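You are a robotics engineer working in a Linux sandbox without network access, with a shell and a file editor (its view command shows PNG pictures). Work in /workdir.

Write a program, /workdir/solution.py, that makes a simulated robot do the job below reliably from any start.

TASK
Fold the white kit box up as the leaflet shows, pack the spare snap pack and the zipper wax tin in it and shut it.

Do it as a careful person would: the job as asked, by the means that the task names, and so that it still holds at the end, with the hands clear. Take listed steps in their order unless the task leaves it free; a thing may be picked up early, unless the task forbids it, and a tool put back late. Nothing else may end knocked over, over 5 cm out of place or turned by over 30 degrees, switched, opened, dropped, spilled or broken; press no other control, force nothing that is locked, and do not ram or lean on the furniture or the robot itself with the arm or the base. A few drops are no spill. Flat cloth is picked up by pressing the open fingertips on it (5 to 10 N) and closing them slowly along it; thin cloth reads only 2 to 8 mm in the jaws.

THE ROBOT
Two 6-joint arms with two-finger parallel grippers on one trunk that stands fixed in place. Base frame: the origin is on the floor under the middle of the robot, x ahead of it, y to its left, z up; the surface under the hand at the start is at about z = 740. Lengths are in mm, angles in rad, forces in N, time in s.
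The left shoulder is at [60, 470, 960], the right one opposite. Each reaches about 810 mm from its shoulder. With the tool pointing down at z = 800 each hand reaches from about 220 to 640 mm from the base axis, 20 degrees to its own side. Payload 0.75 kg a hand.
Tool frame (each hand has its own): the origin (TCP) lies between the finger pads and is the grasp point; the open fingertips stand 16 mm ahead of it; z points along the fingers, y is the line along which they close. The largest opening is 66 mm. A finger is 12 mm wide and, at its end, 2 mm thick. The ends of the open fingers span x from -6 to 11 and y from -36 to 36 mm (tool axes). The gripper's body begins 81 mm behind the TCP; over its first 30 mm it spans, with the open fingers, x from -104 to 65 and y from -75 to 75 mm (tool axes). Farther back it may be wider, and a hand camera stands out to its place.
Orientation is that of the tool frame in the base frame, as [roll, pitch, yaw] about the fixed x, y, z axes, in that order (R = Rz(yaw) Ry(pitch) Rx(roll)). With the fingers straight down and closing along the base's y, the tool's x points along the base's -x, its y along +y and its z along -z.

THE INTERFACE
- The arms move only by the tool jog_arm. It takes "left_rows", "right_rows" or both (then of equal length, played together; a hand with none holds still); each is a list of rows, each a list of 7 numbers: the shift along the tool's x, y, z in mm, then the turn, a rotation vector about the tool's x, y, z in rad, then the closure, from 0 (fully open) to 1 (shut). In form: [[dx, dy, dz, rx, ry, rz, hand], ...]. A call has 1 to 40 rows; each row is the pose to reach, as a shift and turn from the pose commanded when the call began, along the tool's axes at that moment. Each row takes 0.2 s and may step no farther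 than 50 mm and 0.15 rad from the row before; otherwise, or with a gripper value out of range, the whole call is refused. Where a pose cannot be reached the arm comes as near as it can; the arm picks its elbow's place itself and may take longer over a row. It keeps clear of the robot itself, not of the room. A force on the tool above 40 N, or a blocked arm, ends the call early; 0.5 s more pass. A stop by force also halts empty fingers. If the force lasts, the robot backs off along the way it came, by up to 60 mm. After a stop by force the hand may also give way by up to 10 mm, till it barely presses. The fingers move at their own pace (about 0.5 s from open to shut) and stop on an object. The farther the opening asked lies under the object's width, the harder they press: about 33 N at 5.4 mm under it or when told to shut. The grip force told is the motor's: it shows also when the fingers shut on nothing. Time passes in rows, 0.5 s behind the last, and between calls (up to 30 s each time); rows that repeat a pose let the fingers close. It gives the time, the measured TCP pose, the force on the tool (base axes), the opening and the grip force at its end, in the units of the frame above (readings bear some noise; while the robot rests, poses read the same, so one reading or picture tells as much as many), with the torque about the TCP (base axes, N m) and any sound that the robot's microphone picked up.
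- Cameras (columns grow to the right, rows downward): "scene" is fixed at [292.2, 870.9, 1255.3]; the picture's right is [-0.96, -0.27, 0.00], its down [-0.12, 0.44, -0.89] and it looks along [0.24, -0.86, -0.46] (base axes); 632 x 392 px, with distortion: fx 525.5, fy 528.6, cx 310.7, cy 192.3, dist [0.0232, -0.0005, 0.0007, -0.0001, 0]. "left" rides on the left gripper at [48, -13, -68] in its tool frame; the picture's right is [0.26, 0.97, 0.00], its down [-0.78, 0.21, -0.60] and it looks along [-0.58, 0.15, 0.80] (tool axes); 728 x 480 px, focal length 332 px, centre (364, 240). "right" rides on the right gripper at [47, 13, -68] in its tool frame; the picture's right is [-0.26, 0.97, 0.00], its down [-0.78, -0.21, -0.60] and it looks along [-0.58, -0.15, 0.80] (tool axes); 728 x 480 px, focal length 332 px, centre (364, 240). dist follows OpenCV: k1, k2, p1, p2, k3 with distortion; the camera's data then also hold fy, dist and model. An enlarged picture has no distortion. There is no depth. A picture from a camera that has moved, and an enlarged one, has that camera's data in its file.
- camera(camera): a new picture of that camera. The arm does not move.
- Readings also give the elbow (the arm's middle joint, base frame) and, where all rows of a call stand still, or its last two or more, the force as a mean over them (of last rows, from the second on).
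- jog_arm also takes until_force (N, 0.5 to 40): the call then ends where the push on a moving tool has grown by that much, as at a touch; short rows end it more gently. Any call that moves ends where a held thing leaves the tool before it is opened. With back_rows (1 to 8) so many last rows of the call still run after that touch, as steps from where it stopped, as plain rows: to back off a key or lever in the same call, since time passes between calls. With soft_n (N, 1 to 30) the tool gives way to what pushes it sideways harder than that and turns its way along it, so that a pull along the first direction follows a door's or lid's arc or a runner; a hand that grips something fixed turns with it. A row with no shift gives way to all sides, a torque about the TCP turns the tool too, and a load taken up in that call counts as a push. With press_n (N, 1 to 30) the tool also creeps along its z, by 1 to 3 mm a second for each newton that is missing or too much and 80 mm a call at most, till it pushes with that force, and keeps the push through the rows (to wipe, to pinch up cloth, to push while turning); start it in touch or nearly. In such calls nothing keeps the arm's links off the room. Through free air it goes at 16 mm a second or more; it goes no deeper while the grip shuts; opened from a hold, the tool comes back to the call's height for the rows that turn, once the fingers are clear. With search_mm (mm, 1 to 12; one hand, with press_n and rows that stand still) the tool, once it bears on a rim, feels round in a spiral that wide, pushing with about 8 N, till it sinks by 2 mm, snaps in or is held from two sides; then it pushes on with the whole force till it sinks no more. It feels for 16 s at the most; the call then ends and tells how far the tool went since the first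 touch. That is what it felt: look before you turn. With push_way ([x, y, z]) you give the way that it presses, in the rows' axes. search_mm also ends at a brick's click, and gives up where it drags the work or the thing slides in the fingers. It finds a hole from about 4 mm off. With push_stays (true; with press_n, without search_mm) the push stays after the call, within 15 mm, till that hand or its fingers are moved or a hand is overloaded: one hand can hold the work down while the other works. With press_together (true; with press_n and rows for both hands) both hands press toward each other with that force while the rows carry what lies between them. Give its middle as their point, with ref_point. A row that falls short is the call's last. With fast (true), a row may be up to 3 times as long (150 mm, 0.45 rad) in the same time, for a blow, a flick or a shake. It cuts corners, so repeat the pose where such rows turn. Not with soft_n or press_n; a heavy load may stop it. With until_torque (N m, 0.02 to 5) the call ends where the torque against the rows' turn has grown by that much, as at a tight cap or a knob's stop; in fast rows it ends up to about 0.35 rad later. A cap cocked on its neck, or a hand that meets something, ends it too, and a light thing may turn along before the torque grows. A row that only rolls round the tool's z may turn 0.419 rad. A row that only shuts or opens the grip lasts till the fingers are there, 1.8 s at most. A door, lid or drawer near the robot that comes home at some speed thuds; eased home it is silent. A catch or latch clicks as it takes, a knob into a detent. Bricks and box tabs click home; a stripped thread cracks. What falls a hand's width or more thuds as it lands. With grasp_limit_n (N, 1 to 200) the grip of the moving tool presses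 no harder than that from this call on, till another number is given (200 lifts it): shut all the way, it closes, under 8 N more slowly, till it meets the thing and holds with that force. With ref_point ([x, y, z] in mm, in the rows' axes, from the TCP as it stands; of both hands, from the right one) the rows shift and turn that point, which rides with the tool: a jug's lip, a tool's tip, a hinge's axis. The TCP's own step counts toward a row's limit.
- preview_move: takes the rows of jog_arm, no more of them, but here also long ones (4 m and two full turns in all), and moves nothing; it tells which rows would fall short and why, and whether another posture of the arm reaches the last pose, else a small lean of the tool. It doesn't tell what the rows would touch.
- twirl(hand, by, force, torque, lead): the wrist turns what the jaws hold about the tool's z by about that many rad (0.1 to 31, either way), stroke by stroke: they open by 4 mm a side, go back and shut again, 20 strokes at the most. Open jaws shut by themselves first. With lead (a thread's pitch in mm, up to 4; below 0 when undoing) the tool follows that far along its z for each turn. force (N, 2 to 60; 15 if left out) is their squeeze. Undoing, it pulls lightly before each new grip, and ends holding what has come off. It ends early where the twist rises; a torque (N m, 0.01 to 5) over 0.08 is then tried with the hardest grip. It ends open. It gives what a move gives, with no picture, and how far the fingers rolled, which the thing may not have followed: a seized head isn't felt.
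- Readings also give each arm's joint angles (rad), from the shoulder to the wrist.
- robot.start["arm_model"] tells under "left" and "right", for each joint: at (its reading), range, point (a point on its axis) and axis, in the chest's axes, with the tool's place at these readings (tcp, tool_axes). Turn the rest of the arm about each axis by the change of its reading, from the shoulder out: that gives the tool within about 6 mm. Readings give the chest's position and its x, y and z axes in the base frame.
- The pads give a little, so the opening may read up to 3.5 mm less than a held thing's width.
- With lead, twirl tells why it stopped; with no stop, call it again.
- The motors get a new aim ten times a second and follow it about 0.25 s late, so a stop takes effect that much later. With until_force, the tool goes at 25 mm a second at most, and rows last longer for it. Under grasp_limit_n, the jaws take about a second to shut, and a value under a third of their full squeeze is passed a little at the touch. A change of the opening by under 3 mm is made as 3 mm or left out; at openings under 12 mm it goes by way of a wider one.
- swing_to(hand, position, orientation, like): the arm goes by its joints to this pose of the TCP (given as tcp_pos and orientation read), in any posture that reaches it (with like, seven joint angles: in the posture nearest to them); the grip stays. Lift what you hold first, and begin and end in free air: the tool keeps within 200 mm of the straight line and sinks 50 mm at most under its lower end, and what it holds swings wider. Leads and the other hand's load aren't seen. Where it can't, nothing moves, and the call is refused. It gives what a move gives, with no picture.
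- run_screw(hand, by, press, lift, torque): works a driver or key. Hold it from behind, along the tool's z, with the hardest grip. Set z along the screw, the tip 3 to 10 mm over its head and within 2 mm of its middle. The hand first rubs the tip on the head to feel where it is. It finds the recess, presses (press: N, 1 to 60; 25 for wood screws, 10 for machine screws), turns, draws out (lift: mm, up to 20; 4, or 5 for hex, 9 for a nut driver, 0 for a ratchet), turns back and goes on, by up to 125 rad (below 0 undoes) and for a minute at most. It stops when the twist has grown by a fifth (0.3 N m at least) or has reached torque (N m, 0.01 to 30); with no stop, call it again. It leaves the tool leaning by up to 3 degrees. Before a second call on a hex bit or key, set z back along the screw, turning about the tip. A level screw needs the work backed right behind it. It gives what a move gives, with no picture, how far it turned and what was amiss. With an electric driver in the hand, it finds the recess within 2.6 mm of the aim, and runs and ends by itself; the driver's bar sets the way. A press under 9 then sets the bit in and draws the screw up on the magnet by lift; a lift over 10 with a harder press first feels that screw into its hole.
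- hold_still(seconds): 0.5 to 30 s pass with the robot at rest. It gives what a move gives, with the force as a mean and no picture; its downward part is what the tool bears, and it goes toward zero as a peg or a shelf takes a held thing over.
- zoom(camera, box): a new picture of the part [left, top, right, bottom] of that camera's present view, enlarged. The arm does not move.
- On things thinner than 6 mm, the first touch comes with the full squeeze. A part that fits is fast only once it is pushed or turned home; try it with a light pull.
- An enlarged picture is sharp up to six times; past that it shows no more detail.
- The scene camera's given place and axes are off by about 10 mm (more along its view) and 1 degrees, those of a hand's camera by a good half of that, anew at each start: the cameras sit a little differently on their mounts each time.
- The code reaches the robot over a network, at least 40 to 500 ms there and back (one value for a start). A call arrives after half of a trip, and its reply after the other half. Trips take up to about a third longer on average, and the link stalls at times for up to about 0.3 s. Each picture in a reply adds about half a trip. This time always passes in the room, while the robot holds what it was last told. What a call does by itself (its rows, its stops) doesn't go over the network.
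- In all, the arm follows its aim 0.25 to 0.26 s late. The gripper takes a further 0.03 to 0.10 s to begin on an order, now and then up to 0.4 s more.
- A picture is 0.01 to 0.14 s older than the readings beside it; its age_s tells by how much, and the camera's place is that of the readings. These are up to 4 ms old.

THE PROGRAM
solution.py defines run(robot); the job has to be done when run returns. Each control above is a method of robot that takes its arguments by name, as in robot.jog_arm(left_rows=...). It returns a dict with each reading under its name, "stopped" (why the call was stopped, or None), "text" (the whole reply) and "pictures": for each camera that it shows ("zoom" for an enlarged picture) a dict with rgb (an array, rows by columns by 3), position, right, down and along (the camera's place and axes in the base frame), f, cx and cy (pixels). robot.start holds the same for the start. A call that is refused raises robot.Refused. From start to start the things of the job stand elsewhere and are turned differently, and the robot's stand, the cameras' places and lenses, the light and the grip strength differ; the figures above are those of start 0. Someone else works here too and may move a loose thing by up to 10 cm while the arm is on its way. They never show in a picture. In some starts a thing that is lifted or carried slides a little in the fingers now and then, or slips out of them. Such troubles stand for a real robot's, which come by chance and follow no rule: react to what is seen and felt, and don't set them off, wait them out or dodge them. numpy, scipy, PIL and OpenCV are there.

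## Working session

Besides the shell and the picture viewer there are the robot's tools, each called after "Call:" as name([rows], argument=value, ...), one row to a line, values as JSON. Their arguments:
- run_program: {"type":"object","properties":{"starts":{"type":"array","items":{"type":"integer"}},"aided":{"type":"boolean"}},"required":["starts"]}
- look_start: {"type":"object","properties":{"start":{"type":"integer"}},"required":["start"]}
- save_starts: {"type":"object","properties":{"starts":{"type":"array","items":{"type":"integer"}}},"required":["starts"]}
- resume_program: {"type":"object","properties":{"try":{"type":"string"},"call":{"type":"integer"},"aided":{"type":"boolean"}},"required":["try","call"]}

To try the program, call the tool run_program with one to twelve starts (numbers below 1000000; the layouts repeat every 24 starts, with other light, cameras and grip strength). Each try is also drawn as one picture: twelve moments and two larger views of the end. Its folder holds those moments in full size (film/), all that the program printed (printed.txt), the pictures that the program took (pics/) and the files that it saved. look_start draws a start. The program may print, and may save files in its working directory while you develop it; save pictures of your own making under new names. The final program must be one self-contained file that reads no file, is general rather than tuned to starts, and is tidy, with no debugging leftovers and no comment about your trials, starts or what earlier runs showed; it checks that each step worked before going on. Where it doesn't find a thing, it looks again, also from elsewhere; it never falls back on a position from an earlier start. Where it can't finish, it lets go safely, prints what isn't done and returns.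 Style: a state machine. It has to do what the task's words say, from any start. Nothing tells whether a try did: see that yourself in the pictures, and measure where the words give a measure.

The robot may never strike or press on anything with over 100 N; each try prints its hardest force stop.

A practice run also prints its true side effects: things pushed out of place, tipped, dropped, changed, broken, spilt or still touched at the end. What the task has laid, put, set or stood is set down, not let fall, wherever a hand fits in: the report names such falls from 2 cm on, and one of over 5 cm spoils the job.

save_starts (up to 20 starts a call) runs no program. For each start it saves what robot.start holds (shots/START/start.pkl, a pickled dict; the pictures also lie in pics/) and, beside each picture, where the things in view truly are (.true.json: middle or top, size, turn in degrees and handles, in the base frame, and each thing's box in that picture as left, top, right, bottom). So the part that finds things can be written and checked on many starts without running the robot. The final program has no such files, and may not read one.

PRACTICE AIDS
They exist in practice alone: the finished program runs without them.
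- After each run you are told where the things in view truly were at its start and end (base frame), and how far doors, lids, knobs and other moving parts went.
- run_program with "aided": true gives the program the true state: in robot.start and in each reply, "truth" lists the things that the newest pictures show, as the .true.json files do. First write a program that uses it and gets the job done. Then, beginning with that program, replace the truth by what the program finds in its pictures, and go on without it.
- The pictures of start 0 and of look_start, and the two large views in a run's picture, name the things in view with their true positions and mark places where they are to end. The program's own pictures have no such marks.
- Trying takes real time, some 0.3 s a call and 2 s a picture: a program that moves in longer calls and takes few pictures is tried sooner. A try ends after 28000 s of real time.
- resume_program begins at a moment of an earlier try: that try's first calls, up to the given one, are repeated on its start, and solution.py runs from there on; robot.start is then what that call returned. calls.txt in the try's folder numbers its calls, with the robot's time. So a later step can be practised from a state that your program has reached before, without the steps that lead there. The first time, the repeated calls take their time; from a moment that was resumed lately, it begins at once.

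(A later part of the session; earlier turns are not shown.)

```bash
cd /workdir && cat src/craft.py; cat mock.py
```

```text
from rig import *
from collections import Counter
# ---8<---
# ---------------------------------------------------------------- folding

WALL = 55.0
LID_END = 244.9
SET = 0.6
FRONT_EARS = [("ear", s, -1) for s in (1, -1)]
ROLLED = {"front": 90, "top": 85, "inner": 95, ("side", 1): 90, ("side", -1): 90} | dict.fromkeys(FRONT_EARS, 90)
SWINGS = (0, 10, -10, 20, -20, 30, -30)
# Where the upper and the lower fingertip go to roll the front wall: how far in from its foot, and how high.
ROLL = [(-96, 40, -97.2, 38.4), (-75, 68, -76.2, 66.4), (-53, 88, -81, 48), (-25, 101, -59, 52), (-1, 104, -36, 54), (19, 100, -18, 51),
        (35, 88, -13, 46), (45, 73, -11, 40), (48, 57, -9, 27), (46, 42, -6, 15), (39, 28, -4.5, 13), (29, 18, -4.5, 13), (17, 13, -4, 13)]
# The same for a wall that has been rolled before and has sprung back into a hook.
ROLL_AGAIN = [(-52, 76, -92, 21), (-14, 84, -54, 29), (13, 90, -25, 36), (34, 88, -8, 42), (42, 72, -4, 38), (44, 57, -4, 27),
              (42, 42, -4, 16)] + ROLL[-3:]


# For a finger that turns a panel up: the panel's length, where along its crease it may be taken, and where it is pushed.
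REACH = {"side": (WALL, (-80, 50), (43, -10)), "front": (116, (-74, 74), (43, 0)), "wing": (47.3, (184, 214), (35, 196)),
         "flap": (45.8, (-61, 61), (34, -30)), "back": (178.2, (-76, 76), (165, 0))}
# Where the box may lie for a step: how deep on the table, how turned against the edge, and how far to the left.
STATIONS = {"side": ((52, 46, 58, 40), (-90, -95, -85), (50, 20, 80)),
            "front": ((56, 50, 64, 44), (-8, -12, -4), (20, 0, 50, -20, 80)),
            "roll": ((60, 75, 50), (-8, -12, -4), (20, 0, 50, -20, 80)),
            "wing": ((180, 186, 174), (90, 95, 85), (0, 30, -30, 60)),
            "flap": ((122, 116, 104, 92), (20, 16, 12), (-50, -20, -80, 10)),
            "back": ((116, 122, 104, 92, 80), (20, 16, 12, 8), (-50, -20, -80, 10)),
            "lid": ((120, 100, 150), (10, 20, 0, -15), (0, -40, 40, 80))}
# How much farther out and how much lower a finger goes under a panel's edge after it has missed it.
RETRIES = [(0, 0), (-2, 5), (-5, 9), (3, 5)]
ALONG_EDGE = (0, 50, -50, 100, -100, 150, -150, 200, -200, 250, -250)


def holding_spots(name):
    """Where a finger may hold the card down while the panel is turned up, the best places first."""
    if name == "flap":
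        return [(u, v) for v in (168, 156) for u in (35, 50, 20)]
    if kind(name) == "wing":
        return [(-name[1] * u, v) for u in (10, 30, 50) for v in (160, 148)]
    if kind(name) == "side":
        return [(-name[1] * u, v) for u in (22, 0) for v in (12, -12, 35)]
    spots = itertools.product((-45, -22, 0, 22, 45), (-35, -12, 12, 35))
    return sorted(spots, key=lambda spot: (name == "front") * abs(spot[1] - 25) + 0.2 * math.hypot(*spot))


def ramp(x, *pairs):
    return float(np.interp(x, *zip(*pairs)))


class Crease:
    """A level crease. Points are given from a place on it: so far out from it, and so high above it."""

    def __init__(self, box, name, along=0.0):
        parent, point, axis, _ = PANELS[name]
        T = box.frames()[parent]
        self.axis = T[:3, :2] @ axis
        self.out = np.cross(Z, self.axis)
        self.along = T[:3, :2] @ np.abs(axis)
        self.centre = apply(T, lift(point)) + along * self.along

    def at(self, out, height, along=0.0):
        return self.centre + out * self.out + height * Z + along * self.along

    def around(self, radius, angle, behind=2.5, along=0.0):
        """A point behind the panel when that stands at the angle."""
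        cosine, sine = math.cos(angle * RAD), math.sin(angle * RAD)
        return self.at(radius * cosine + behind * sine, radius * sine - behind * cosine, along)

    def facing(self, pitch, swing, flip):
        """The tool's axes with the fingers' faces along the crease, pointing down across it and by swing along it."""
        return pointing(heading_of(-self.out), pitch, flip) @ rot(Y * swing * RAD)

    def hand(self):
        """The hand on whose side the panel lies."""
        return "left" if self.out[1] > 0 else "right"


class Folder(Rig):
    """Folds the creases of the box, one hand holding it down while the other works."""

    def __init__(self, robot):
        super().__init__(robot)
        self.misses = Counter()
        self.blocked = []

    # -- placing the box for a step

    def station(self, depth, turn, across=0.0):
        """The box with its middle so deep on the table, turned against the edge, and so far to the left."""
        middle = self.table_point(depth, across)[:2]
        return self.kept_on_table(Box.at(*middle, heading_of(self.room.inward) + turn, self.box.angles))

    def stations(self, depths, turns, acrosses):
        """All such places, the first of each list first. For a table that stands askew, mirrored and other ones follow."""
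        skew = heading_of(self.room.inward)
        others = sorted(range(0, 360, 12), key=lambda turn: abs(wrap((skew + turn - self.box.yaw) * RAD)))
        more_turns = [*turns, *(180 - turn for turn in turns), *others]
        for lists in (depths, turns, acrosses), (depths[:3], more_turns, np.add(ALONG_EDGE, 3 * skew)):
            for picks in sorted(itertools.product(*map(enumerate, lists)), key=lambda picks: sum(k for k, _ in picks)):
                yield self.station(*(value for _, value in picks))

    def walled(self):
        return max(self.box.angles["side", s] for s in (-1, 1)) > 60

    def leads_to(self, goal):
        """Whether the goal is another place than the box's, within a hand's reach, and nothing to pack lies between the two."""
        if self.box.apart(goal) < 10:
            return False
        path = self.slide_path(goal)
        if np.linalg.norm(np.diff([box.point(0, 45) for box in path], axis=0), axis=1).max() > 120:
            return False
        return not self.walled() or (self.imagine(goal, lambda rig: any(rig.drags(path[:-4:-1]))) and any(self.drags(path[:2])))

    def imagine(self, box, plan):
        """What plan gives with the box lying so, or None if it finds no way."""
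        trial = copy.copy(self)
        trial.box = box
        try:
            return plan(trial)
        except Stuck:
            return None

    def untroubled(self, box):
        """Whether the arms have not been blocked again and again with the box lying about there."""
        return sum(box.apart(other) < 20 for other in self.blocked) < 2

    def arrange(self, plan, *places):
        """Gives what plan makes of the box, after moving the box to one of the places if that is needed."""
        futile = []
        for _ in range(12):
            if self.untroubled(self.box) and (found := self.imagine(self.box, plan)):
                return found
            stations = filter(self.untroubled, self.stations(*places))
            stations = (box for box in stations if all(box.apart(other) > 40 for other in futile))
            goal = next((box for box in stations if self.imagine(box, plan) and self.leads_to(box)), None)
            if goal is None:
                raise Crowded()
            before = self.box.apart(goal)
            if self.walled():
                self.carry(goal)
            else:
                self.slide(goal)
            self.look()
            if self.box.apart(goal) > max(40, before - 10):
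                futile.append(goal)
        raise Stuck("the box does not get to where the hands need it")

    def drags(self, path):
        """Ways to pinch a standing wall and take the box along the path, each with how good it is."""
        walls = [((s * 86.5, v), (1, 0), [("side", s)])
                 for v in (0, 25, -25) for s in (1, -1) if self.box.angles["side", s] > 60]
        if self.box.angles["inner"] > 80:
            walls = [((u, -63.3), (0, 1), carried_by("front") + FRONT_EARS) for u in (0, 35, -35)] + walls
        for (k, (spot, normal, names)), hand, tilt, flip in itertools.product(
                enumerate(walls), HANDS, (0, 15, -15, 30, -30), (90, -90)):
            grasp = holding(rot(lift(normal) * tilt * RAD) @ pointing(heading_of(normal), 90, flip), [2.5, 0, TIP], lift(spot, 27))
            way = [Step(box.T @ grasp, 0.0) for box in path]
            way = [Step(way[0].T, 44.0)] + way + [Step(way[-1].T, 30.0)]
            spare = min(self[hand].spare(step.T) for step in way)
            if widest_turn(hand, way) < 0.5 and self.passable(hand, way):
                if clearance(hand, way[0], standing(self.box, names)) > 4:
                    yield min(spare, 0.3) - abs(tilt) / 150 - k / 100, hand, way

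    def carry(self, goal):
        """Drags the box by a wall toward the goal, as far as one hand can take it."""
        path = self.slide_path(goal)
        while not (options := list(self.drags(path))):
            if len(path) <= 2:
                raise Stuck("no hand can take the box there")
            path = path[:max(2, len(path) * 3 // 4)]
        _, hand, way = max(options, key=lambda option: option[0])
        self.approach(**{hand: way[0]})
        self.pinch(hand)
        self.place(90, **{hand: [step.shifted(3 * Z) for step in way[1:-1]] + [way[-2].shifted(Z)]})
        self.box = Box(self[hand].now @ inv(way[0].T) @ self.box.T, self.box.angles).level()
        self.grip(hand, way[-1].gap)
        self.park(hand)

    # -- one hand holds, the other works

    def choose(self, hand, ways, walls, room=4):
        """The first of the ways, each given in parts, that the hand can go without touching the walls."""
        for parts in ways:
            way = sum(parts, [])
            if self.passable(hand, way) and all(clearance(hand, step, walls) > room for step in way):
                return parts
        raise Stuck(f"the {hand} hand finds no room")

    def helper(self, worker, spots, way, bends):
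        """How the other hand can hold the box down, out of the way of the worker and of the panels as they move."""
        walls = np.vstack([standing(self.box.bent(angles)) for angles in [{}] + bends])
        taken = Sweep(worker, [self.above(worker, way[0])] + way + [self.above(worker, way[-1])])
        points = [self.box.point(u, v, 2 * HALF_CARD) for u, v in spots]
        return {OTHER[worker]: self.holder(OTHER[worker], points, taken, walls)}

    def work(self, speed, hand, way):
        """Goes a way in touch with the card. A panel that slips from between the fingers is no reason to stop."""
        for skip in range(5):
            if self.move(speed, **{hand: way}):
                return
            if "left the tool" not in self.reply["text"]:
                break
            nearest = np.argmin([np.linalg.norm(tip_of(step.T) - self[hand].tip) for step in way])
            way = way[nearest + (skip > 0):] or way[-1:]
        raise Blocked("a finger was stopped")

    def pinch(self, hand):
        self.grip(hand, 0)
        if self[hand].gap < 0.9:
            raise Stuck("the fingers shut on nothing")

    def let_go(self, hand):
        """Lifts the working hand and then the holding one, and takes both out of view."""
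        self.rise(hand)
        self.release(OTHER[hand])
        self.park(hand)
        self.park(OTHER[hand])

    def scoops(self, crease, length, span, misses):
        """Places along a panel's edge where it overhangs the table, with points that lead a finger under it there."""
        out, down = RETRIES[misses % len(RETRIES)]
        entry = np.array([(38, 16), (12, -6), (1, -6), (-7, -3)]) + np.outer([0, 1, 1, 1], [out, -down])
        slope = self.room.inward @ crease.along[:2]
        for overhang in (22, 18, 15, 30):
            along = -(self.room.depth(crease.at(length - 6, 0)) + overhang) / math.copysign(max(abs(slope), 0.1), slope)
            if span[0] < along < span[1] and abs(slope) > 0.5:
                yield along, [crease.at(length + out, height, along) for out, height in entry]

    # -- turning a panel up with one finger

    def shovels(self, name, top):
        """Ways for a finger to get behind a panel, to turn it up to an angle, and to let it spring back."""
        crease, now = Crease(self.box, name), self.box.angles[name]
        length, span, (radius, middle) = REACH[kind(name)]
        starts = list(self.scoops(crease, length, span, self.misses[name])) if now < 25 else [(middle, [])]
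        angles = np.linspace(8 if now < 25 else now - 20, top, round(top / 7))
        paths = []
        for along, entry in starts:
            arc = [crease.around(ramp(angle, (30, length - 12), (60, radius)), angle,
                                 ramp(angle, (10, 4), (40, 2.5)), ramp(angle, (25, along), (70, middle))) for angle in angles]
            back = [point for point, angle in zip(arc, angles) if angle > min(SET * (top - 10) - 18, 70)][::-1]
            paths.append((entry or [arc[0] + 25 * crease.out], arc, back + [back[-1] + 25 * crease.out + 10 * Z]))
        for swing, pitch, parts, flip in itertools.product(SWINGS, (46, 54), paths, (90, -90)):
            finger = blade(crease.facing(pitch, swing, flip), np.zeros(3), crease.out)
            yield [[finger.shifted(point) for point in part] for part in parts]

    def plan_lift(self, name, top):
        hand = Crease(self.box, name).hand()
        parts = self.choose(hand, self.shovels(name, top), standing(self.box, carried_by(name) + FRONT_EARS * (name == "front")))
        bends = [{name: angle} for angle in np.linspace(0, top, 8)]
        swept = np.vstack([standing(self.box.bent(angles)) for angles in bends])
        if ((swept[:, 0] < STAND[0] - 12) & (swept[:, 2] > TABLE + 30) & (swept[:, 2] < STAND[1])).any():
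            raise Stuck("the card would meet the robot's stand")
        return hand, parts, self.helper(hand, holding_spots(name), sum(parts, []), bends)

    def turn_up(self, name, top, seconds, rest):
        """Bends a panel to an angle and keeps it there for a while, so that the crease sets at about rest."""
        hand, (entry, arc, back), holder = self.arrange(lambda rig: rig.plan_lift(name, top), *STATIONS[kind(name)])
        self.press(**holder)
        self.unsure = carried_by(name) if kind(name) == "side" else [name]
        self.approach(**{hand: entry[0]})
        self.work(30, hand, entry[1:] + arc[:1])
        self.work(60, hand, arc[1:])
        self.wait(seconds)
        self.probe(hand, arc[-1])
        self.move(80, True, **{hand: back})
        # A side that is bent so far forces its ears back against the front and the back wall.
        self.box = self.box.bent(dict.fromkeys(self.unsure, -18) | {name: rest})
        self.let_go(hand)

    # -- the ears

    def twists(self, ear, bends):
        """Ways to hold an ear by its faces, far enough from its crease for a finger to fit into the fold, and turn it."""
        _, s, w = ear
        for tilt, flip in itertools.product((0, 10, -10, 14, -14), (1, -1)):
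            grasp = holding(rot(Z * tilt * RAD) @ axes(-s * X, y=flip * Z), [2.5, 0, TIP], [s * 123.7, w * 101, 0])
            way = [Step(self.box.bent(angles).frames()[ear] @ grasp, 0.0) for angles in bends]
            yield [[Step(way[0].T, 42.0)] + way[1:]]

    def plan_ear(self, s, w):
        side, ear = ("side", s), ("ear", s, w)
        hand = Crease(self.box, side).hand()
        bends = [{ear: angle, side: ramp(angle, (0, self.box.angles[side]), (40, 85))}
                 for angle in np.linspace(max(self.box.angles[ear], -12), 168, 23)]
        way, = self.choose(hand, self.twists(ear, bends), standing(self.box, [side, ear]))
        return hand, way, self.helper(hand, [(-s * u, v) for u, v in ((60, 150), (100, 195), (60, 220))], way, [])

    def fold_ear(self, s, w):
        turns = [-90 + s * turn for turn in (8, 14, 2)]
        hand, way, holder = self.arrange(lambda rig: rig.plan_ear(s, w), (55, 45), turns, (40, 10, 70))
        self.press(**holder)
        self.unsure = [("ear", s, w), ("side", s)]
        self.approach(**{hand: way[0]})
        self.pinch(hand)
        self.work(90, hand, way[1:])
        self.wait(5)
        self.work(90, hand, way[:12:-1])
        self.grip(hand, 24)
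        self.box = self.box.bent({("ear", s, w): 92, ("side", s): 86})
        self.let_go(hand)

    # -- the front wall and its roll

    def curl(self):
        return self.box.angles["top"] + self.box.angles["inner"]

    def rolls(self):
        """Ways for one finger to roll the front wall's upper part in, while the other backs the wall."""
        crease, places = Crease(self.box, "front"), ROLL_AGAIN if self.curl() > 45 else ROLL
        for swing, flip in itertools.product(SWINGS, (90, -90)):
            yield [[blade(crease.facing(math.atan2(a - c, b - d) / RAD, swing, flip), crease.at(-a, b), -crease.out,
                          max(0, math.hypot(a - c, b - d) - 2)) for a, b, c, d in places]]

    def plan_roll(self):
        hand = Crease(self.box, "front").hand()
        way, = self.choose(hand, self.rolls(), standing(self.box, carried_by("front") + FRONT_EARS))
        bends = [{"front": 90, "top": angle} for angle in (0, 30, 60, 90, 120)]
        return hand, way, self.helper(hand, [(u, v) for v in (35, 45) for u in (10, -10, 30, -30)], way, bends)

    def roll_front(self):
        """Rolls the wall in and pinches it; rocking the hand then lifts the tabs over the floor and works them into it."""
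        hand, way, holder = self.arrange(lambda rig: rig.plan_roll(), *STATIONS["roll"])
        crease = Crease(self.box, "front")
        self.press(**holder)
        self.unsure = ["front", "top", "inner"]
        self.approach(**{hand: way[0]})
        self.work(45, hand, way[1:])
        self.pinch(hand)
        held, flat, self.clicks = self[hand].now, 0, 0
        rocking = [Step(turn_about(tip_of(held) + 9 * crease.out, crease.axis * turn * RAD) @ held, 0.0) for turn in (-9, 3)]
        for _ in range(7):
            self.work(30, hand, rocking)
            self.probe(hand)
            flat += 4 < self[hand].gap < 10
            if self.clicks >= 2 or flat == 3:
                break
        self.grip(hand, 30)
        self.box = self.box.bent(ROLLED)
        self.let_go(hand)

    def presser(self, spots, height):
        """A hand and a pose for it to press on one of the spots of the box from above."""
        for spot, pitch, hand, turn in itertools.product(spots, (90, 80, 70), HANDS, (90, -90, 0, 180)):
            point = self.box.point(*spot, height)
            lean = rot(np.cross(unit(point - SHOULDER[hand]), Z) * (90 - pitch) * RAD)
            step = fingertip(lean @ pointing(self.box.yaw + turn, 90, 0), point)
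            if self.allowed(hand, [step, step.shifted(50 * Z)]) and clearance(hand, step.shifted(8 * Z), standing(self.box)) > 4:
                return {hand: step}
        raise Stuck("no hand can press there")

    def lock_tabs(self, across):
        """Presses on the rolled wall, so that its tabs click into the floor."""
        goal = self.presser([(across, -62.5)], WALL + 3)
        self.press(14, **goal)
        self.wait(0.5)
        self.release(*goal)
        self.park(*goal)
"""kinematic dry run: python mock.py start   (pictures are those of the start; Dev.mock=True; calibrate is skipped)"""
import os;os.environ['OMP_NUM_THREADS']=os.environ['OPENBLAS_NUM_THREADS']='1'
import sys,pickle,json,glob,runpy,copy; sys.path.insert(0,'/workdir/src')
from ops import *
import rig
class Refused(Exception):pass
OFF={h:np.zeros(6) for h in HANDS}
def TRUE(h,T): return forward(h,joints(h,T)+OFF[h])
class Fake:
    Refused=Refused
    def __init__(s,n):
        d=pickle.load(open(f'/workdir/shots/{n}/start.pkl','rb'));s.pics=d['pictures']
        s.truth=json.load(open(glob.glob(f'/workdir/shots/{n}/pics/*scene*.true.json')[0]))['things']
        s.T={h:pose(Rotation.from_euler('xyz',d[h+'_orientation']).as_matrix(),d[h+'_tcp_pos']) for h in HANDS};s.gap={h:66. for h in HANDS};s.t=0;s.n=0
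        s.start=dict(s.rep(),pictures=s.pics)
    def rep(s):
        r=dict(time_s=s.t,stopped=None,text='',truth=s.truth,pictures={})
        for h in HANDS:
            r.update({h+'_tcp_pos':s.T[h][:3,3].tolist(),h+'_orientation':Rotation.from_matrix(s.T[h][:3,:3]).as_euler('xyz').tolist(),h+'_finger_gap':max(s.gap[h],47 if getattr(s,'limit',200)<100 else 1.8),h+'_ft_force':[0,0,0],h+'_finger_force':0})
        return r
    def jog_arm(s,left_rows=None,right_rows=None,**k):
        rows={h:r for h,r in zip(HANDS,(left_rows,right_rows)) if r};T0=dict(s.T);s.limit=k.get('grasp_limit_n',getattr(s,'limit',200));s.n+=1;warn={}
        N=len(next(iter(rows.values())));assert 1<=N<=40
        for i in range(N):
            for h,r in rows.items():
                T=T0[h]@pose(rot(r[i][3:6]),r[i][:3]);D=inv(s.T[h])@T;assert 0<=r[i][6]<=1
                assert np.linalg.norm(D[:3,3])<=50 and np.linalg.norm(rotvec(D[:3,:3]))<=.15
                q0=joints(h,s.T[h]);s.T[h]=T;s.gap[h]=66*(1-r[i][6]);q=joints(h,T)
                if (q<JOINT_LOW).any() or (q>JOINT_HIGH).any() or np.abs(forward(h,q)-T).max()>.5 or np.abs(q-q0).max()>.6: warn[h+' limit']=q.round(2).tolist()
                if q[4]<.12: warn[h+' singular']=q.round(2).tolist()
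                p=hand_points(h,Step(TRUE(h,T),s.gap[h]))
                if ((p[:,0]<182)&(p[:,2]<836)).any(): warn[h+' stand']=1
                if np.linalg.norm((p-SHOULDER[h])[:,:2],axis=1).min()<135: warn[h+' shoulder']=round(np.linalg.norm((p-SHOULDER[h])[:,:2],axis=1).min())
                if hasattr(Fake,'room') and Fake.room.depth(p).max()>Fake.room.back: warn[h+' back']=round(Fake.room.depth(p).max()-Fake.room.back)
            g=clearance("left",Step(TRUE("left",s.T["left"]),s.gap["left"]),hand_points("right",Step(TRUE("right",s.T["right"]),s.gap["right"])))
            if g<warn.get('hands',5): warn['hands']=round(g,1)
        s.t+=N*.2+.5
        key=tuple(sorted(warn))
        if warn and key!=getattr(s,'last',None):
            import traceback;print('WARN call',s.n,warn,[f.name for f in traceback.extract_stack()[-7:-2]])
        if warn or s.n>getattr(s,'lastn',0)+3: s.last=key
        if warn: s.lastn=s.n
        return s.rep()
    def hold_still(s,seconds): s.t+=seconds;s.n+=1;return s.rep()
    def camera(s,camera): s.n+=1;return dict(stopped=None,text='taken',truth=s.truth,pictures={camera:s.pics[camera]})
    def zoom(s,camera,box): s.n+=1;return dict(stopped=None,text='taken',truth=s.truth,pictures={'zoom':s.pics[camera]})
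import motion;motion.trailing=lambda h,T:(np.zeros(6),np.zeros(6));motion.STIFFNESS=motion.STIFFNESS*1e6
Ops.mock=True
def load(c,robot,path):
    s=c.__new__(c);s.__dict__.update(pickle.load(open(path,'rb')));s.robot=robot;s.views=[];s.reply=robot.start;Fake.room=s.room
    for h in HANDS: robot.T[h]=s[h].told;robot.gap[h]=s[h].gap;s[h].aim=Step(s[h].told,s[h].gap)
    return s
Ops.load=classmethod(load)
import builtins;P=builtins.print
builtins.print=lambda *x,**k:P(*x,**{'end':'\n' if '-v' in sys.argv else ' ',**k}) if 'file' in k or '-v' in sys.argv or (x and str(x[0]).startswith(('WARN','While','#c','#s','#f','END'))) else None
import functools
def noisy(seed):
    G=np.random.default_rng(seed);last={'what':None}
    def mark(name,what):
        f=getattr(Job,name)
        def g(s,*a,**k): last['what']=what;return f(s,*a,**k)
        setattr(Job,name,g)
    mark('slide',(7,2.5));mark('carry',(3,.8));mark('turn_up',(6,4));mark('fold_ear',(3,1));mark('roll_front',(4,1.5))
    def follow(s):
        A=dict(s.box.angles)
        for k in s.unsure:
            if kind(k)=='side': A[k]=G.uniform(85.1,92) if A[k]>60 else A[k]
            if kind(k)=='ear' and A[k]<0: A[k]=G.uniform(-36,-10)
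        if last['what']:
            mm,deg=last['what'];last['what']=None
            D=turn_about(s.box.T[:3,3],Z*G.normal(0,deg)*RAD);D[:2,3]+=G.normal(0,mm,2)
            s.box=Box(D@s.box.T,A)
        s.unsure=[];return [1]
    Ops.follow=follow
    todo={G.choice(['spare snap pack','zipper wax tin'])} if seed<1000 else set()
    def aim_at(s,hand,item):
        if item.name in todo:
            todo.clear();others=np.vstack([card_points(s.box),s.without(item).obstacles])
            for _ in range(50):
                a=G.uniform(0,6.28);T=pose(p=G.uniform(40,100)*np.array([math.cos(a),math.sin(a),0]))@item.T;p=T[:3,3]
                if 45<s.room.depth(p)<s.room.back-10 and np.linalg.norm((others-p)[:,:2],axis=1).min()>50:
                    item.T=T;print('#s-moved',item.name,p[:2].round());return False
        return True
    Ops.aim_at=aim_at
    def start(s):
        s.room=Fake.room=copy.copy(s.room);r=s.room;mid=s.table_point(0,0)[:2]
        r.inward=(rot(Z*G.normal(0,.8)*RAD)@lift(r.inward))[:2];e=G.normal(2,4);r.edge=mid@r.inward+e;r.back+=G.normal(0,3)-e*.7
        for h in HANDS: OFF[h]=s[h].offset=G.normal(0,[1.2,.3,.4,2.6,1.6,2.8])*RAD
    return start
for n in [int(a) for a in sys.argv[1:] if a!='-v'] or [20]:
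    start=noisy(n) if n>=24 else lambda s:None;n%=24
    def calibrate(s):
        s.calibration.misfits=0
        s.box=Box(pickle.load(open('/workdir/scenes.pkl','rb'))[n][1]);s.room=Fake.room=pickle.load(open('/workdir/rooms.pkl','rb'))[n];s.park(*HANDS)
        for h in HANDS:
            for st in s.viewpoints(h,4): s.travel(**{h:st})
            s.park(h)
        start(s)
    Rig.calibrate=calibrate
    F=Fake(n);t=time.time()
    try: runpy.run_path('/workdir/solution.py')['run'](F);P(n,'ok',F.n,'calls',round(F.t),'s; cpu',round(time.time()-t))
    except (Stuck,GiveUp) as e: P(n,'STUCK',e)
```

```bash
cd /workdir && (time timeout 550 python -u mock.py 14 > /tmp/m14.txt 2>&1) 2>&1 | tail -3; cut -c1-1500 /tmp/m14.txt | tail -20
```

```text
real	9m10.011s
user	9m9.118s
sys	0m0.652s
#shifted zipper wax tin [225. 528.] #shifted spare snap pack [309. 543.] #slide [463.  26.] -46 #single [569.  71.] #s-> [569.  71.] 67 #slide [463.  26.] -46 #s-> [491.  12.] -5 #carry [463.  26.] -46 #c-> [463.  26.] -46 #carry [419.  95.] -100 #c-> [419.  95.] -100 #carry [419.  95.] -112 #c-> [419.  95.] -112 #carry [500.  14.] 36 #c-> [500.  14.] 36 #carry [463.  57.] 32 #c-> [463.  57.] 32 #carry [594.  95.] 134 #c-> [594.  95.] 134 #carry [595. -14.] 64 #c-> [599.   3.] 88 #carry [595. -14.] 64 #c-> [595. -14.] 64 #carry [504.  95.] -156 #c-> [591.  18.] 89 #carry [504.  95.] -156 #c-> [530.  99.] 172 #carry [547.  29.] 29 #c-> [568.  53.] 71 #carry [547.  29.] 29 #c-> [558.  37.] 46 #carry [547.  29.] 29 #c-> [547.  29.] 29 
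```

```bash
cd /workdir && cat solution.py; (nohup python -u mock.py 14 -v > /tmp/m14.txt 2>&1 &) ; cat t44.py; cat src/ops.py; cat plan.py
```

```text
import sys; sys.path.insert(0,'/workdir/src')
from ops import *
def run(robot):
    go(robot)
from plan import *
import time
class R: start={}
for f in sorted(glob.glob('runs/07[34]_*/state_3[56].pkl')):
  b=Ops.load(R,f);print(f)
  for it in b.items[::-1]:
    t=time.time();P=b.places_aside(it);print('  ',it.name,[(*map(int,T[:2,3]),round(heading_of(T[:2,0]))) for T in P],round(time.time()-t,1),end=' ')
    if b.can_transfer(it,P):
        h,pick,put=b.plan_transfer(it,P);it.T=put.T@inv(pick.T)@it.T;it.put=True;print(h,it.T[:2,3])
    else: print('fetch',b.imagine(b.box,lambda r:[tip_of(s.T) for s in r.plan_fetch(it,P)[1]]))
  b.box=Box.at(496,95,-154,stage(7));ok=[]
  for it in b.items:
    T=it.T;n=0
    for d in ((0,0),(7,0),(-7,0),(0,7),(0,-7)):
        it.T=pose(p=[*d,0])@T;n+=b.can_transfer(it,b.places_inside(it))
    it.T=T;ok.append(n)
  print('   again',ok)
from job import *
from dev import extra
import pickle,time,os
np.set_printoptions(precision=1,suppress=True,linewidth=200)
import builtins,sys
if 'mock' not in sys.argv[0] and os.path.exists('solution.py') and os.getcwd()!='/workdir':
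    _P=builtins.print;_L=open('log.txt','w',buffering=1);builtins.print=lambda *a,**k:_P(*a,file=_L)
NAMES={'front':'front wall','top':'wall top','inner':'inner wall','back':'back wall','lid':'lid','flap':'lid flap'}
for s,n in ((-1,'left'),(1,'right')):
    NAMES['side',s]=n+' side';NAMES['wing',s]=n+' lid wing';NAMES['ear',s,-1]=n+' front ear';NAMES['ear',s,1]=n+' back ear'
def short(k): return k if isinstance(k,str) else k[0][0]+''.join('-+'[x>0] for x in k[1:])
def packv(v):
    d={k:x for k,x in v.__dict__.items() if k not in('smooth','hidden','shade','rgb','pallor')};d['png']=cv2.imencode('.png',v.rgb)[1];return d
def unpackv(d):
    v=View(dict(rgb=cv2.imdecode(d['png'],1),f=d['focus'][0],fy=d['focus'][1],cx=d['centre'][0],cy=d['centre'][1],position=d['told'][:3,3],right=d['told'][:3,0],down=d['told'][:3,1],along=d['told'][:3,2]),d['camera'],d['tool']);v.eye=d['eye'];return v
def fmt(A): return ' '.join(f'{short(k)}={v:.0f}' for k,v in A.items() if abs(v)>.9 and not(k[0] in('side','ear') and A.get('inner',0)>80 and abs(v-91)<3.5))
class Ops(Job):
    truth=None;t=0;n=0;mock=False;cheat=True;stop=None;cap=1100
    def take(s,r):
        super().take(r)
        if s.truth is None: s.truth={};s.n=-1
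        s.t=r.get('time_s',s.t);s.n+=1
        if s.n>s.cap: raise GiveUp('cap')
        for t in r.get('truth') or []:
            k=t['name'].replace('white kit box ','');o=s.truth.get(k)
            if o and 'centre' in t and k in('white kit box','spare snap pack','zipper wax tin') and (math.dist(o['centre'],t['centre'])>25 or t['tilt']>6 and t['tilt']>o['tilt']+3): print('  ~',s.n,k,o['centre'],'->',t['centre'],'tilt',t['tilt']) if k!='white kit box' or not s.__dict__.get('moving') else 0
            s.truth[k]=t
        e=[l for l in extra(r) if l.strip()] if 'text' in r else []
        if e and 'time_s' in r and len(r.get('pictures') or [])<2: print('  !',s.n,[l[:160] for l in e])
        return r
    def true_angles(s): return {k:float(s.truth[n]['now']) for k,n in NAMES.items() if n in s.truth}
    def true_error(s):
        t=s.truth.get('white kit box')
        return f"tilt {t['tilt']} true-est {np.r_[np.array(t['centre'][:2])-s.box.T[:2,3],(t['yaw']-s.box.yaw+90)%180-90]}" if t else ''
    def views(s):
        s.last=super().views();return s.last
    def follow(s):
        if s.mock: s.unsure=[];return [1]
        before,creases=s.box,list(s.unsure)
        import rig;t0=rig.track;got=[]
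        rig.track=lambda *a:(got.append(t0(*a)),got[0])[1]
        r=super().follow();rig.track=t0;A=s.true_angles()
        o='est: '+' '.join(f'{short(k)}={v:.0f}' for k,v in got[0].box.angles.items() if k in creases or abs(v-A.get(k,v))>9)+f' fit {got[0].share:.2f}'
        print(f'look #{s.n} t={s.t:.0f}',fmt(A),o,'moved',offset(s.box.T,before.T)[[0,1,5]]/[1,1,RAD],s.true_error())
        pickle.dump(dict(views=[packv(v) for v in s.last],creases=creases,before=before,box=s.box,true=A,truth=s.truth.get('white kit box'),hands={h:s[h].step for h in HANDS},items=[it.T for it in s.items],n=s.n),open('looks.pkl','ab'))
        return r
    def spot_items(s,views):
        if s.mock:
            for it in s.items:
                t=s.truth[it.name];it.seen=True
                if it.T is None: it.T=pose(rot(Z*t['yaw']*RAD),[*t['centre'][:2],TABLE])
            return
        super().spot_items(views)
        print('    items',*[None if not it.seen else (np.array(s.truth[it.name]['centre'][:2])-it.T[:2,3]).round() if it.name in s.truth else it.T[:2,3].round() for it in s.items])
    def confirm(s):
        if s.mock: return
        import rig;F=rig.Fit;got=[]
        rig.Fit=lambda *a,**k:(got.append(F(*a,**k)),got[0])[1]
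        try: super().confirm()
        finally:
            rig.Fit=F
            for f in got: print('    confirm',f.expected,round(f.share,2),offset(f.box.T,s.box.T)[[0,1,5]]/[1,1,RAD])
    def probe(s,hand,step=None):
        if s.mock or not s.truth: print('    probe gap',s[hand].gap,'F',s[hand].force,'err',None if step is None else s[hand].tip-tip_of(step.T));return
        F=s[hand].force;s.picture('scene');print('    probe',fmt(s.true_angles()),s.true_error(),'gap',s[hand].gap,'F',F,'err',None if step is None else s[hand].tip-tip_of(step.T))
    def aim_at(s,hand,item):
        if s.mock: return True
        T=item.T;r=super().aim_at(hand,item);print('    aim',r,None if item.T is None else offset(item.T,T)[[0,1,5]]/[1,1,RAD]);return r
    def attempt(s,what):
        print('#--',what,s.attempts[what]+1,'call',s.n);super().attempt(what)
    def press(b,force=HOLD,**steps):
        if len(steps)==1:
            for h,st in steps.items(): print('  holder',h,apply(inv(b.box.T),tip_of(st.T))[:2].round(),'pitch',round(math.asin(-st.T[2,2])/RAD))
        super().press(force,**steps)
    def carry(b,goal):
        print('#carry',goal.T[:2,3].round(),round(goal.yaw));b.moving=1;super().carry(goal);print('#c->',b.box.T[:2,3].round(),round(b.box.yaw))
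    def slide(b,goal):
        print('#slide',goal.T[:2,3].round(),round(goal.yaw));b.moving=1;super().slide(goal);print('#s->',b.box.T[:2,3].round(),round(b.box.yaw))
    def arrange(b,*a):
        r=super().arrange(*a);b.moving=0;return r
    def fetch(s,item,places):
        print('#fetch',item.name)
        if s.mock: w=s.plan_fetch(item,places)[1][1:]
        super().fetch(item,places)
        if s.mock: item.T=pose(p=tip_of(w[-1].T)-tip_of(w[0].T))@item.T
    def transfer(s,item,places):
        super().transfer(item,places);print('#shifted',item.name,item.T[:2,3].round())
    def puller(s,goal):
        r=super().puller(goal);print('#single',r[0][-1].T[:2,3].round());return r
    def search(s,item):
        print('#search',item.name);super().search(item)
    def roll_front(s):
        r=super().roll_front();s.clicks+=2*s.mock;return r
    def flap_inside(s):
        if s.mock: return True
        r=super().flap_inside();print('    flap inside',r,fmt(s.true_angles()));return r
    def calibrate(s):
        super().calibrate();print('misfits',s.calibration.misfits,'room',round(heading_of(s.room.inward),1),round(s.room.edge),round(s.room.back))
    def save(s,tag):
        if s.mock: return
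        d={k:v for k,v in s.__dict__.items() if k not in('robot','reply','last')};c=d['calibration']=copy.copy(s.calibration);c.fits=[]
        v=d['scene']=copy.copy(s.scene);v.rgb=v.smooth=v.hidden=v.shade=v.pallor=None
        pickle.dump(d,open(f'state_{s.n}.pkl','wb'));print('#== state',tag,'call',s.n)
    @classmethod
    def load(c,robot,path):
        s=c.__new__(c);s.__dict__.update(pickle.load(open(path,'rb')));s.robot=robot;s.reply=robot.start
        for it in s.items: it.seen=getattr(it,'seen',it.T is not None);it.put=getattr(it,'put',it.packed)
        s.__dict__={'doubted':None,'unsure':[],'held':None,'blocked':[],'misses':Counter()}|s.__dict__
        return s
def _saving(name):
    def state(s):
        if name==s.stop: return 'done'
        s.save(name);return getattr(Job,name)(s)
    setattr(Ops,name,state)
for _n in 'sides ears front roll lock wings flap back pack lower tuck shut'.split(): _saving(_n)
def go(robot,path=None,state='survey',**k):
    b=Ops.load(robot,path) if path else Ops(robot);b.__dict__.update(k)
    b.state=state
    try: b.run();print('END done')
    except (Stuck,GiveUp) as e: print('END',e)
    return b
def auto(robot,cands,**k):
    """cands: (run,call,state); picks the one whose arms match the start"""
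    def d(c):
        a=pickle.load(open(f'/workdir/runs/{c[0]}/state_{c[1]}.pkl','rb'))
        return abs(a['t']-robot.start['time_s'])
    c=min(cands,key=d);print('resume',c,d(c));return go(robot,f'/workdir/runs/{c[0]}/state_{c[1]}.pkl',c[2],**k)
import os;os.environ['OMP_NUM_THREADS']=os.environ['OPENBLAS_NUM_THREADS']='1'
import sys,json,glob; sys.path.insert(0,'/workdir/src')
from ops import *
S=pickle.load(open('/workdir/scenes.pkl','rb'));ROOMS=pickle.load(open('/workdir/rooms.pkl','rb'))
def stage(n):
    A={}
    if n>=1: A|={('side',s):87.5 for s in(-1,1)}|{('ear',s,w):-15 for s in(-1,1) for w in(-1,1)}
    if n>=2: A|={('ear',s,w):90 for s in(-1,1) for w in(-1,1)}
    if n>=3: A|={'front':45}
    if n>=4: A|={'front':90,'top':93,'inner':87}
    if n>=5: A|={('wing',s):97 for s in(-1,1)}
    if n>=6: A|={'flap':61}
    if n>=7: A|={'back':40}
    return A
def make(n,st=0,items=True):
    class R: start=pickle.load(open(f'/workdir/shots/{n}/start.pkl','rb'))
    b=Job(R);b.room=ROOMS[n];b.box=Box(S[n][1],stage(st))
    th={t['name']:t for t in json.load(open(glob.glob(f'/workdir/shots/{n}/pics/*scene*.true.json')[0]))['things']}
    for it in b.items:
        t=th[it.name];it.T=pose(rot(Z*t['yaw']*RAD),[*t['centre'][:2],TABLE]) if items else None
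    return b
def fmap(b,plans,depths,turns,acrosses):
    for t in turns:
        print('turn',t,'across',acrosses)
        for d in depths:
            row=[]
            for a in acrosses:
                box=b.station(d,t,a);row.append(''.join(k if b.imagine(box,p) else '.' for k,p in plans.items())+('*' if abs(b.room.depth(box.T[:3,3])-d)>1 or abs(box.T[1,3]-a)>4 else ' '))
            print('  ',d,*row)
```

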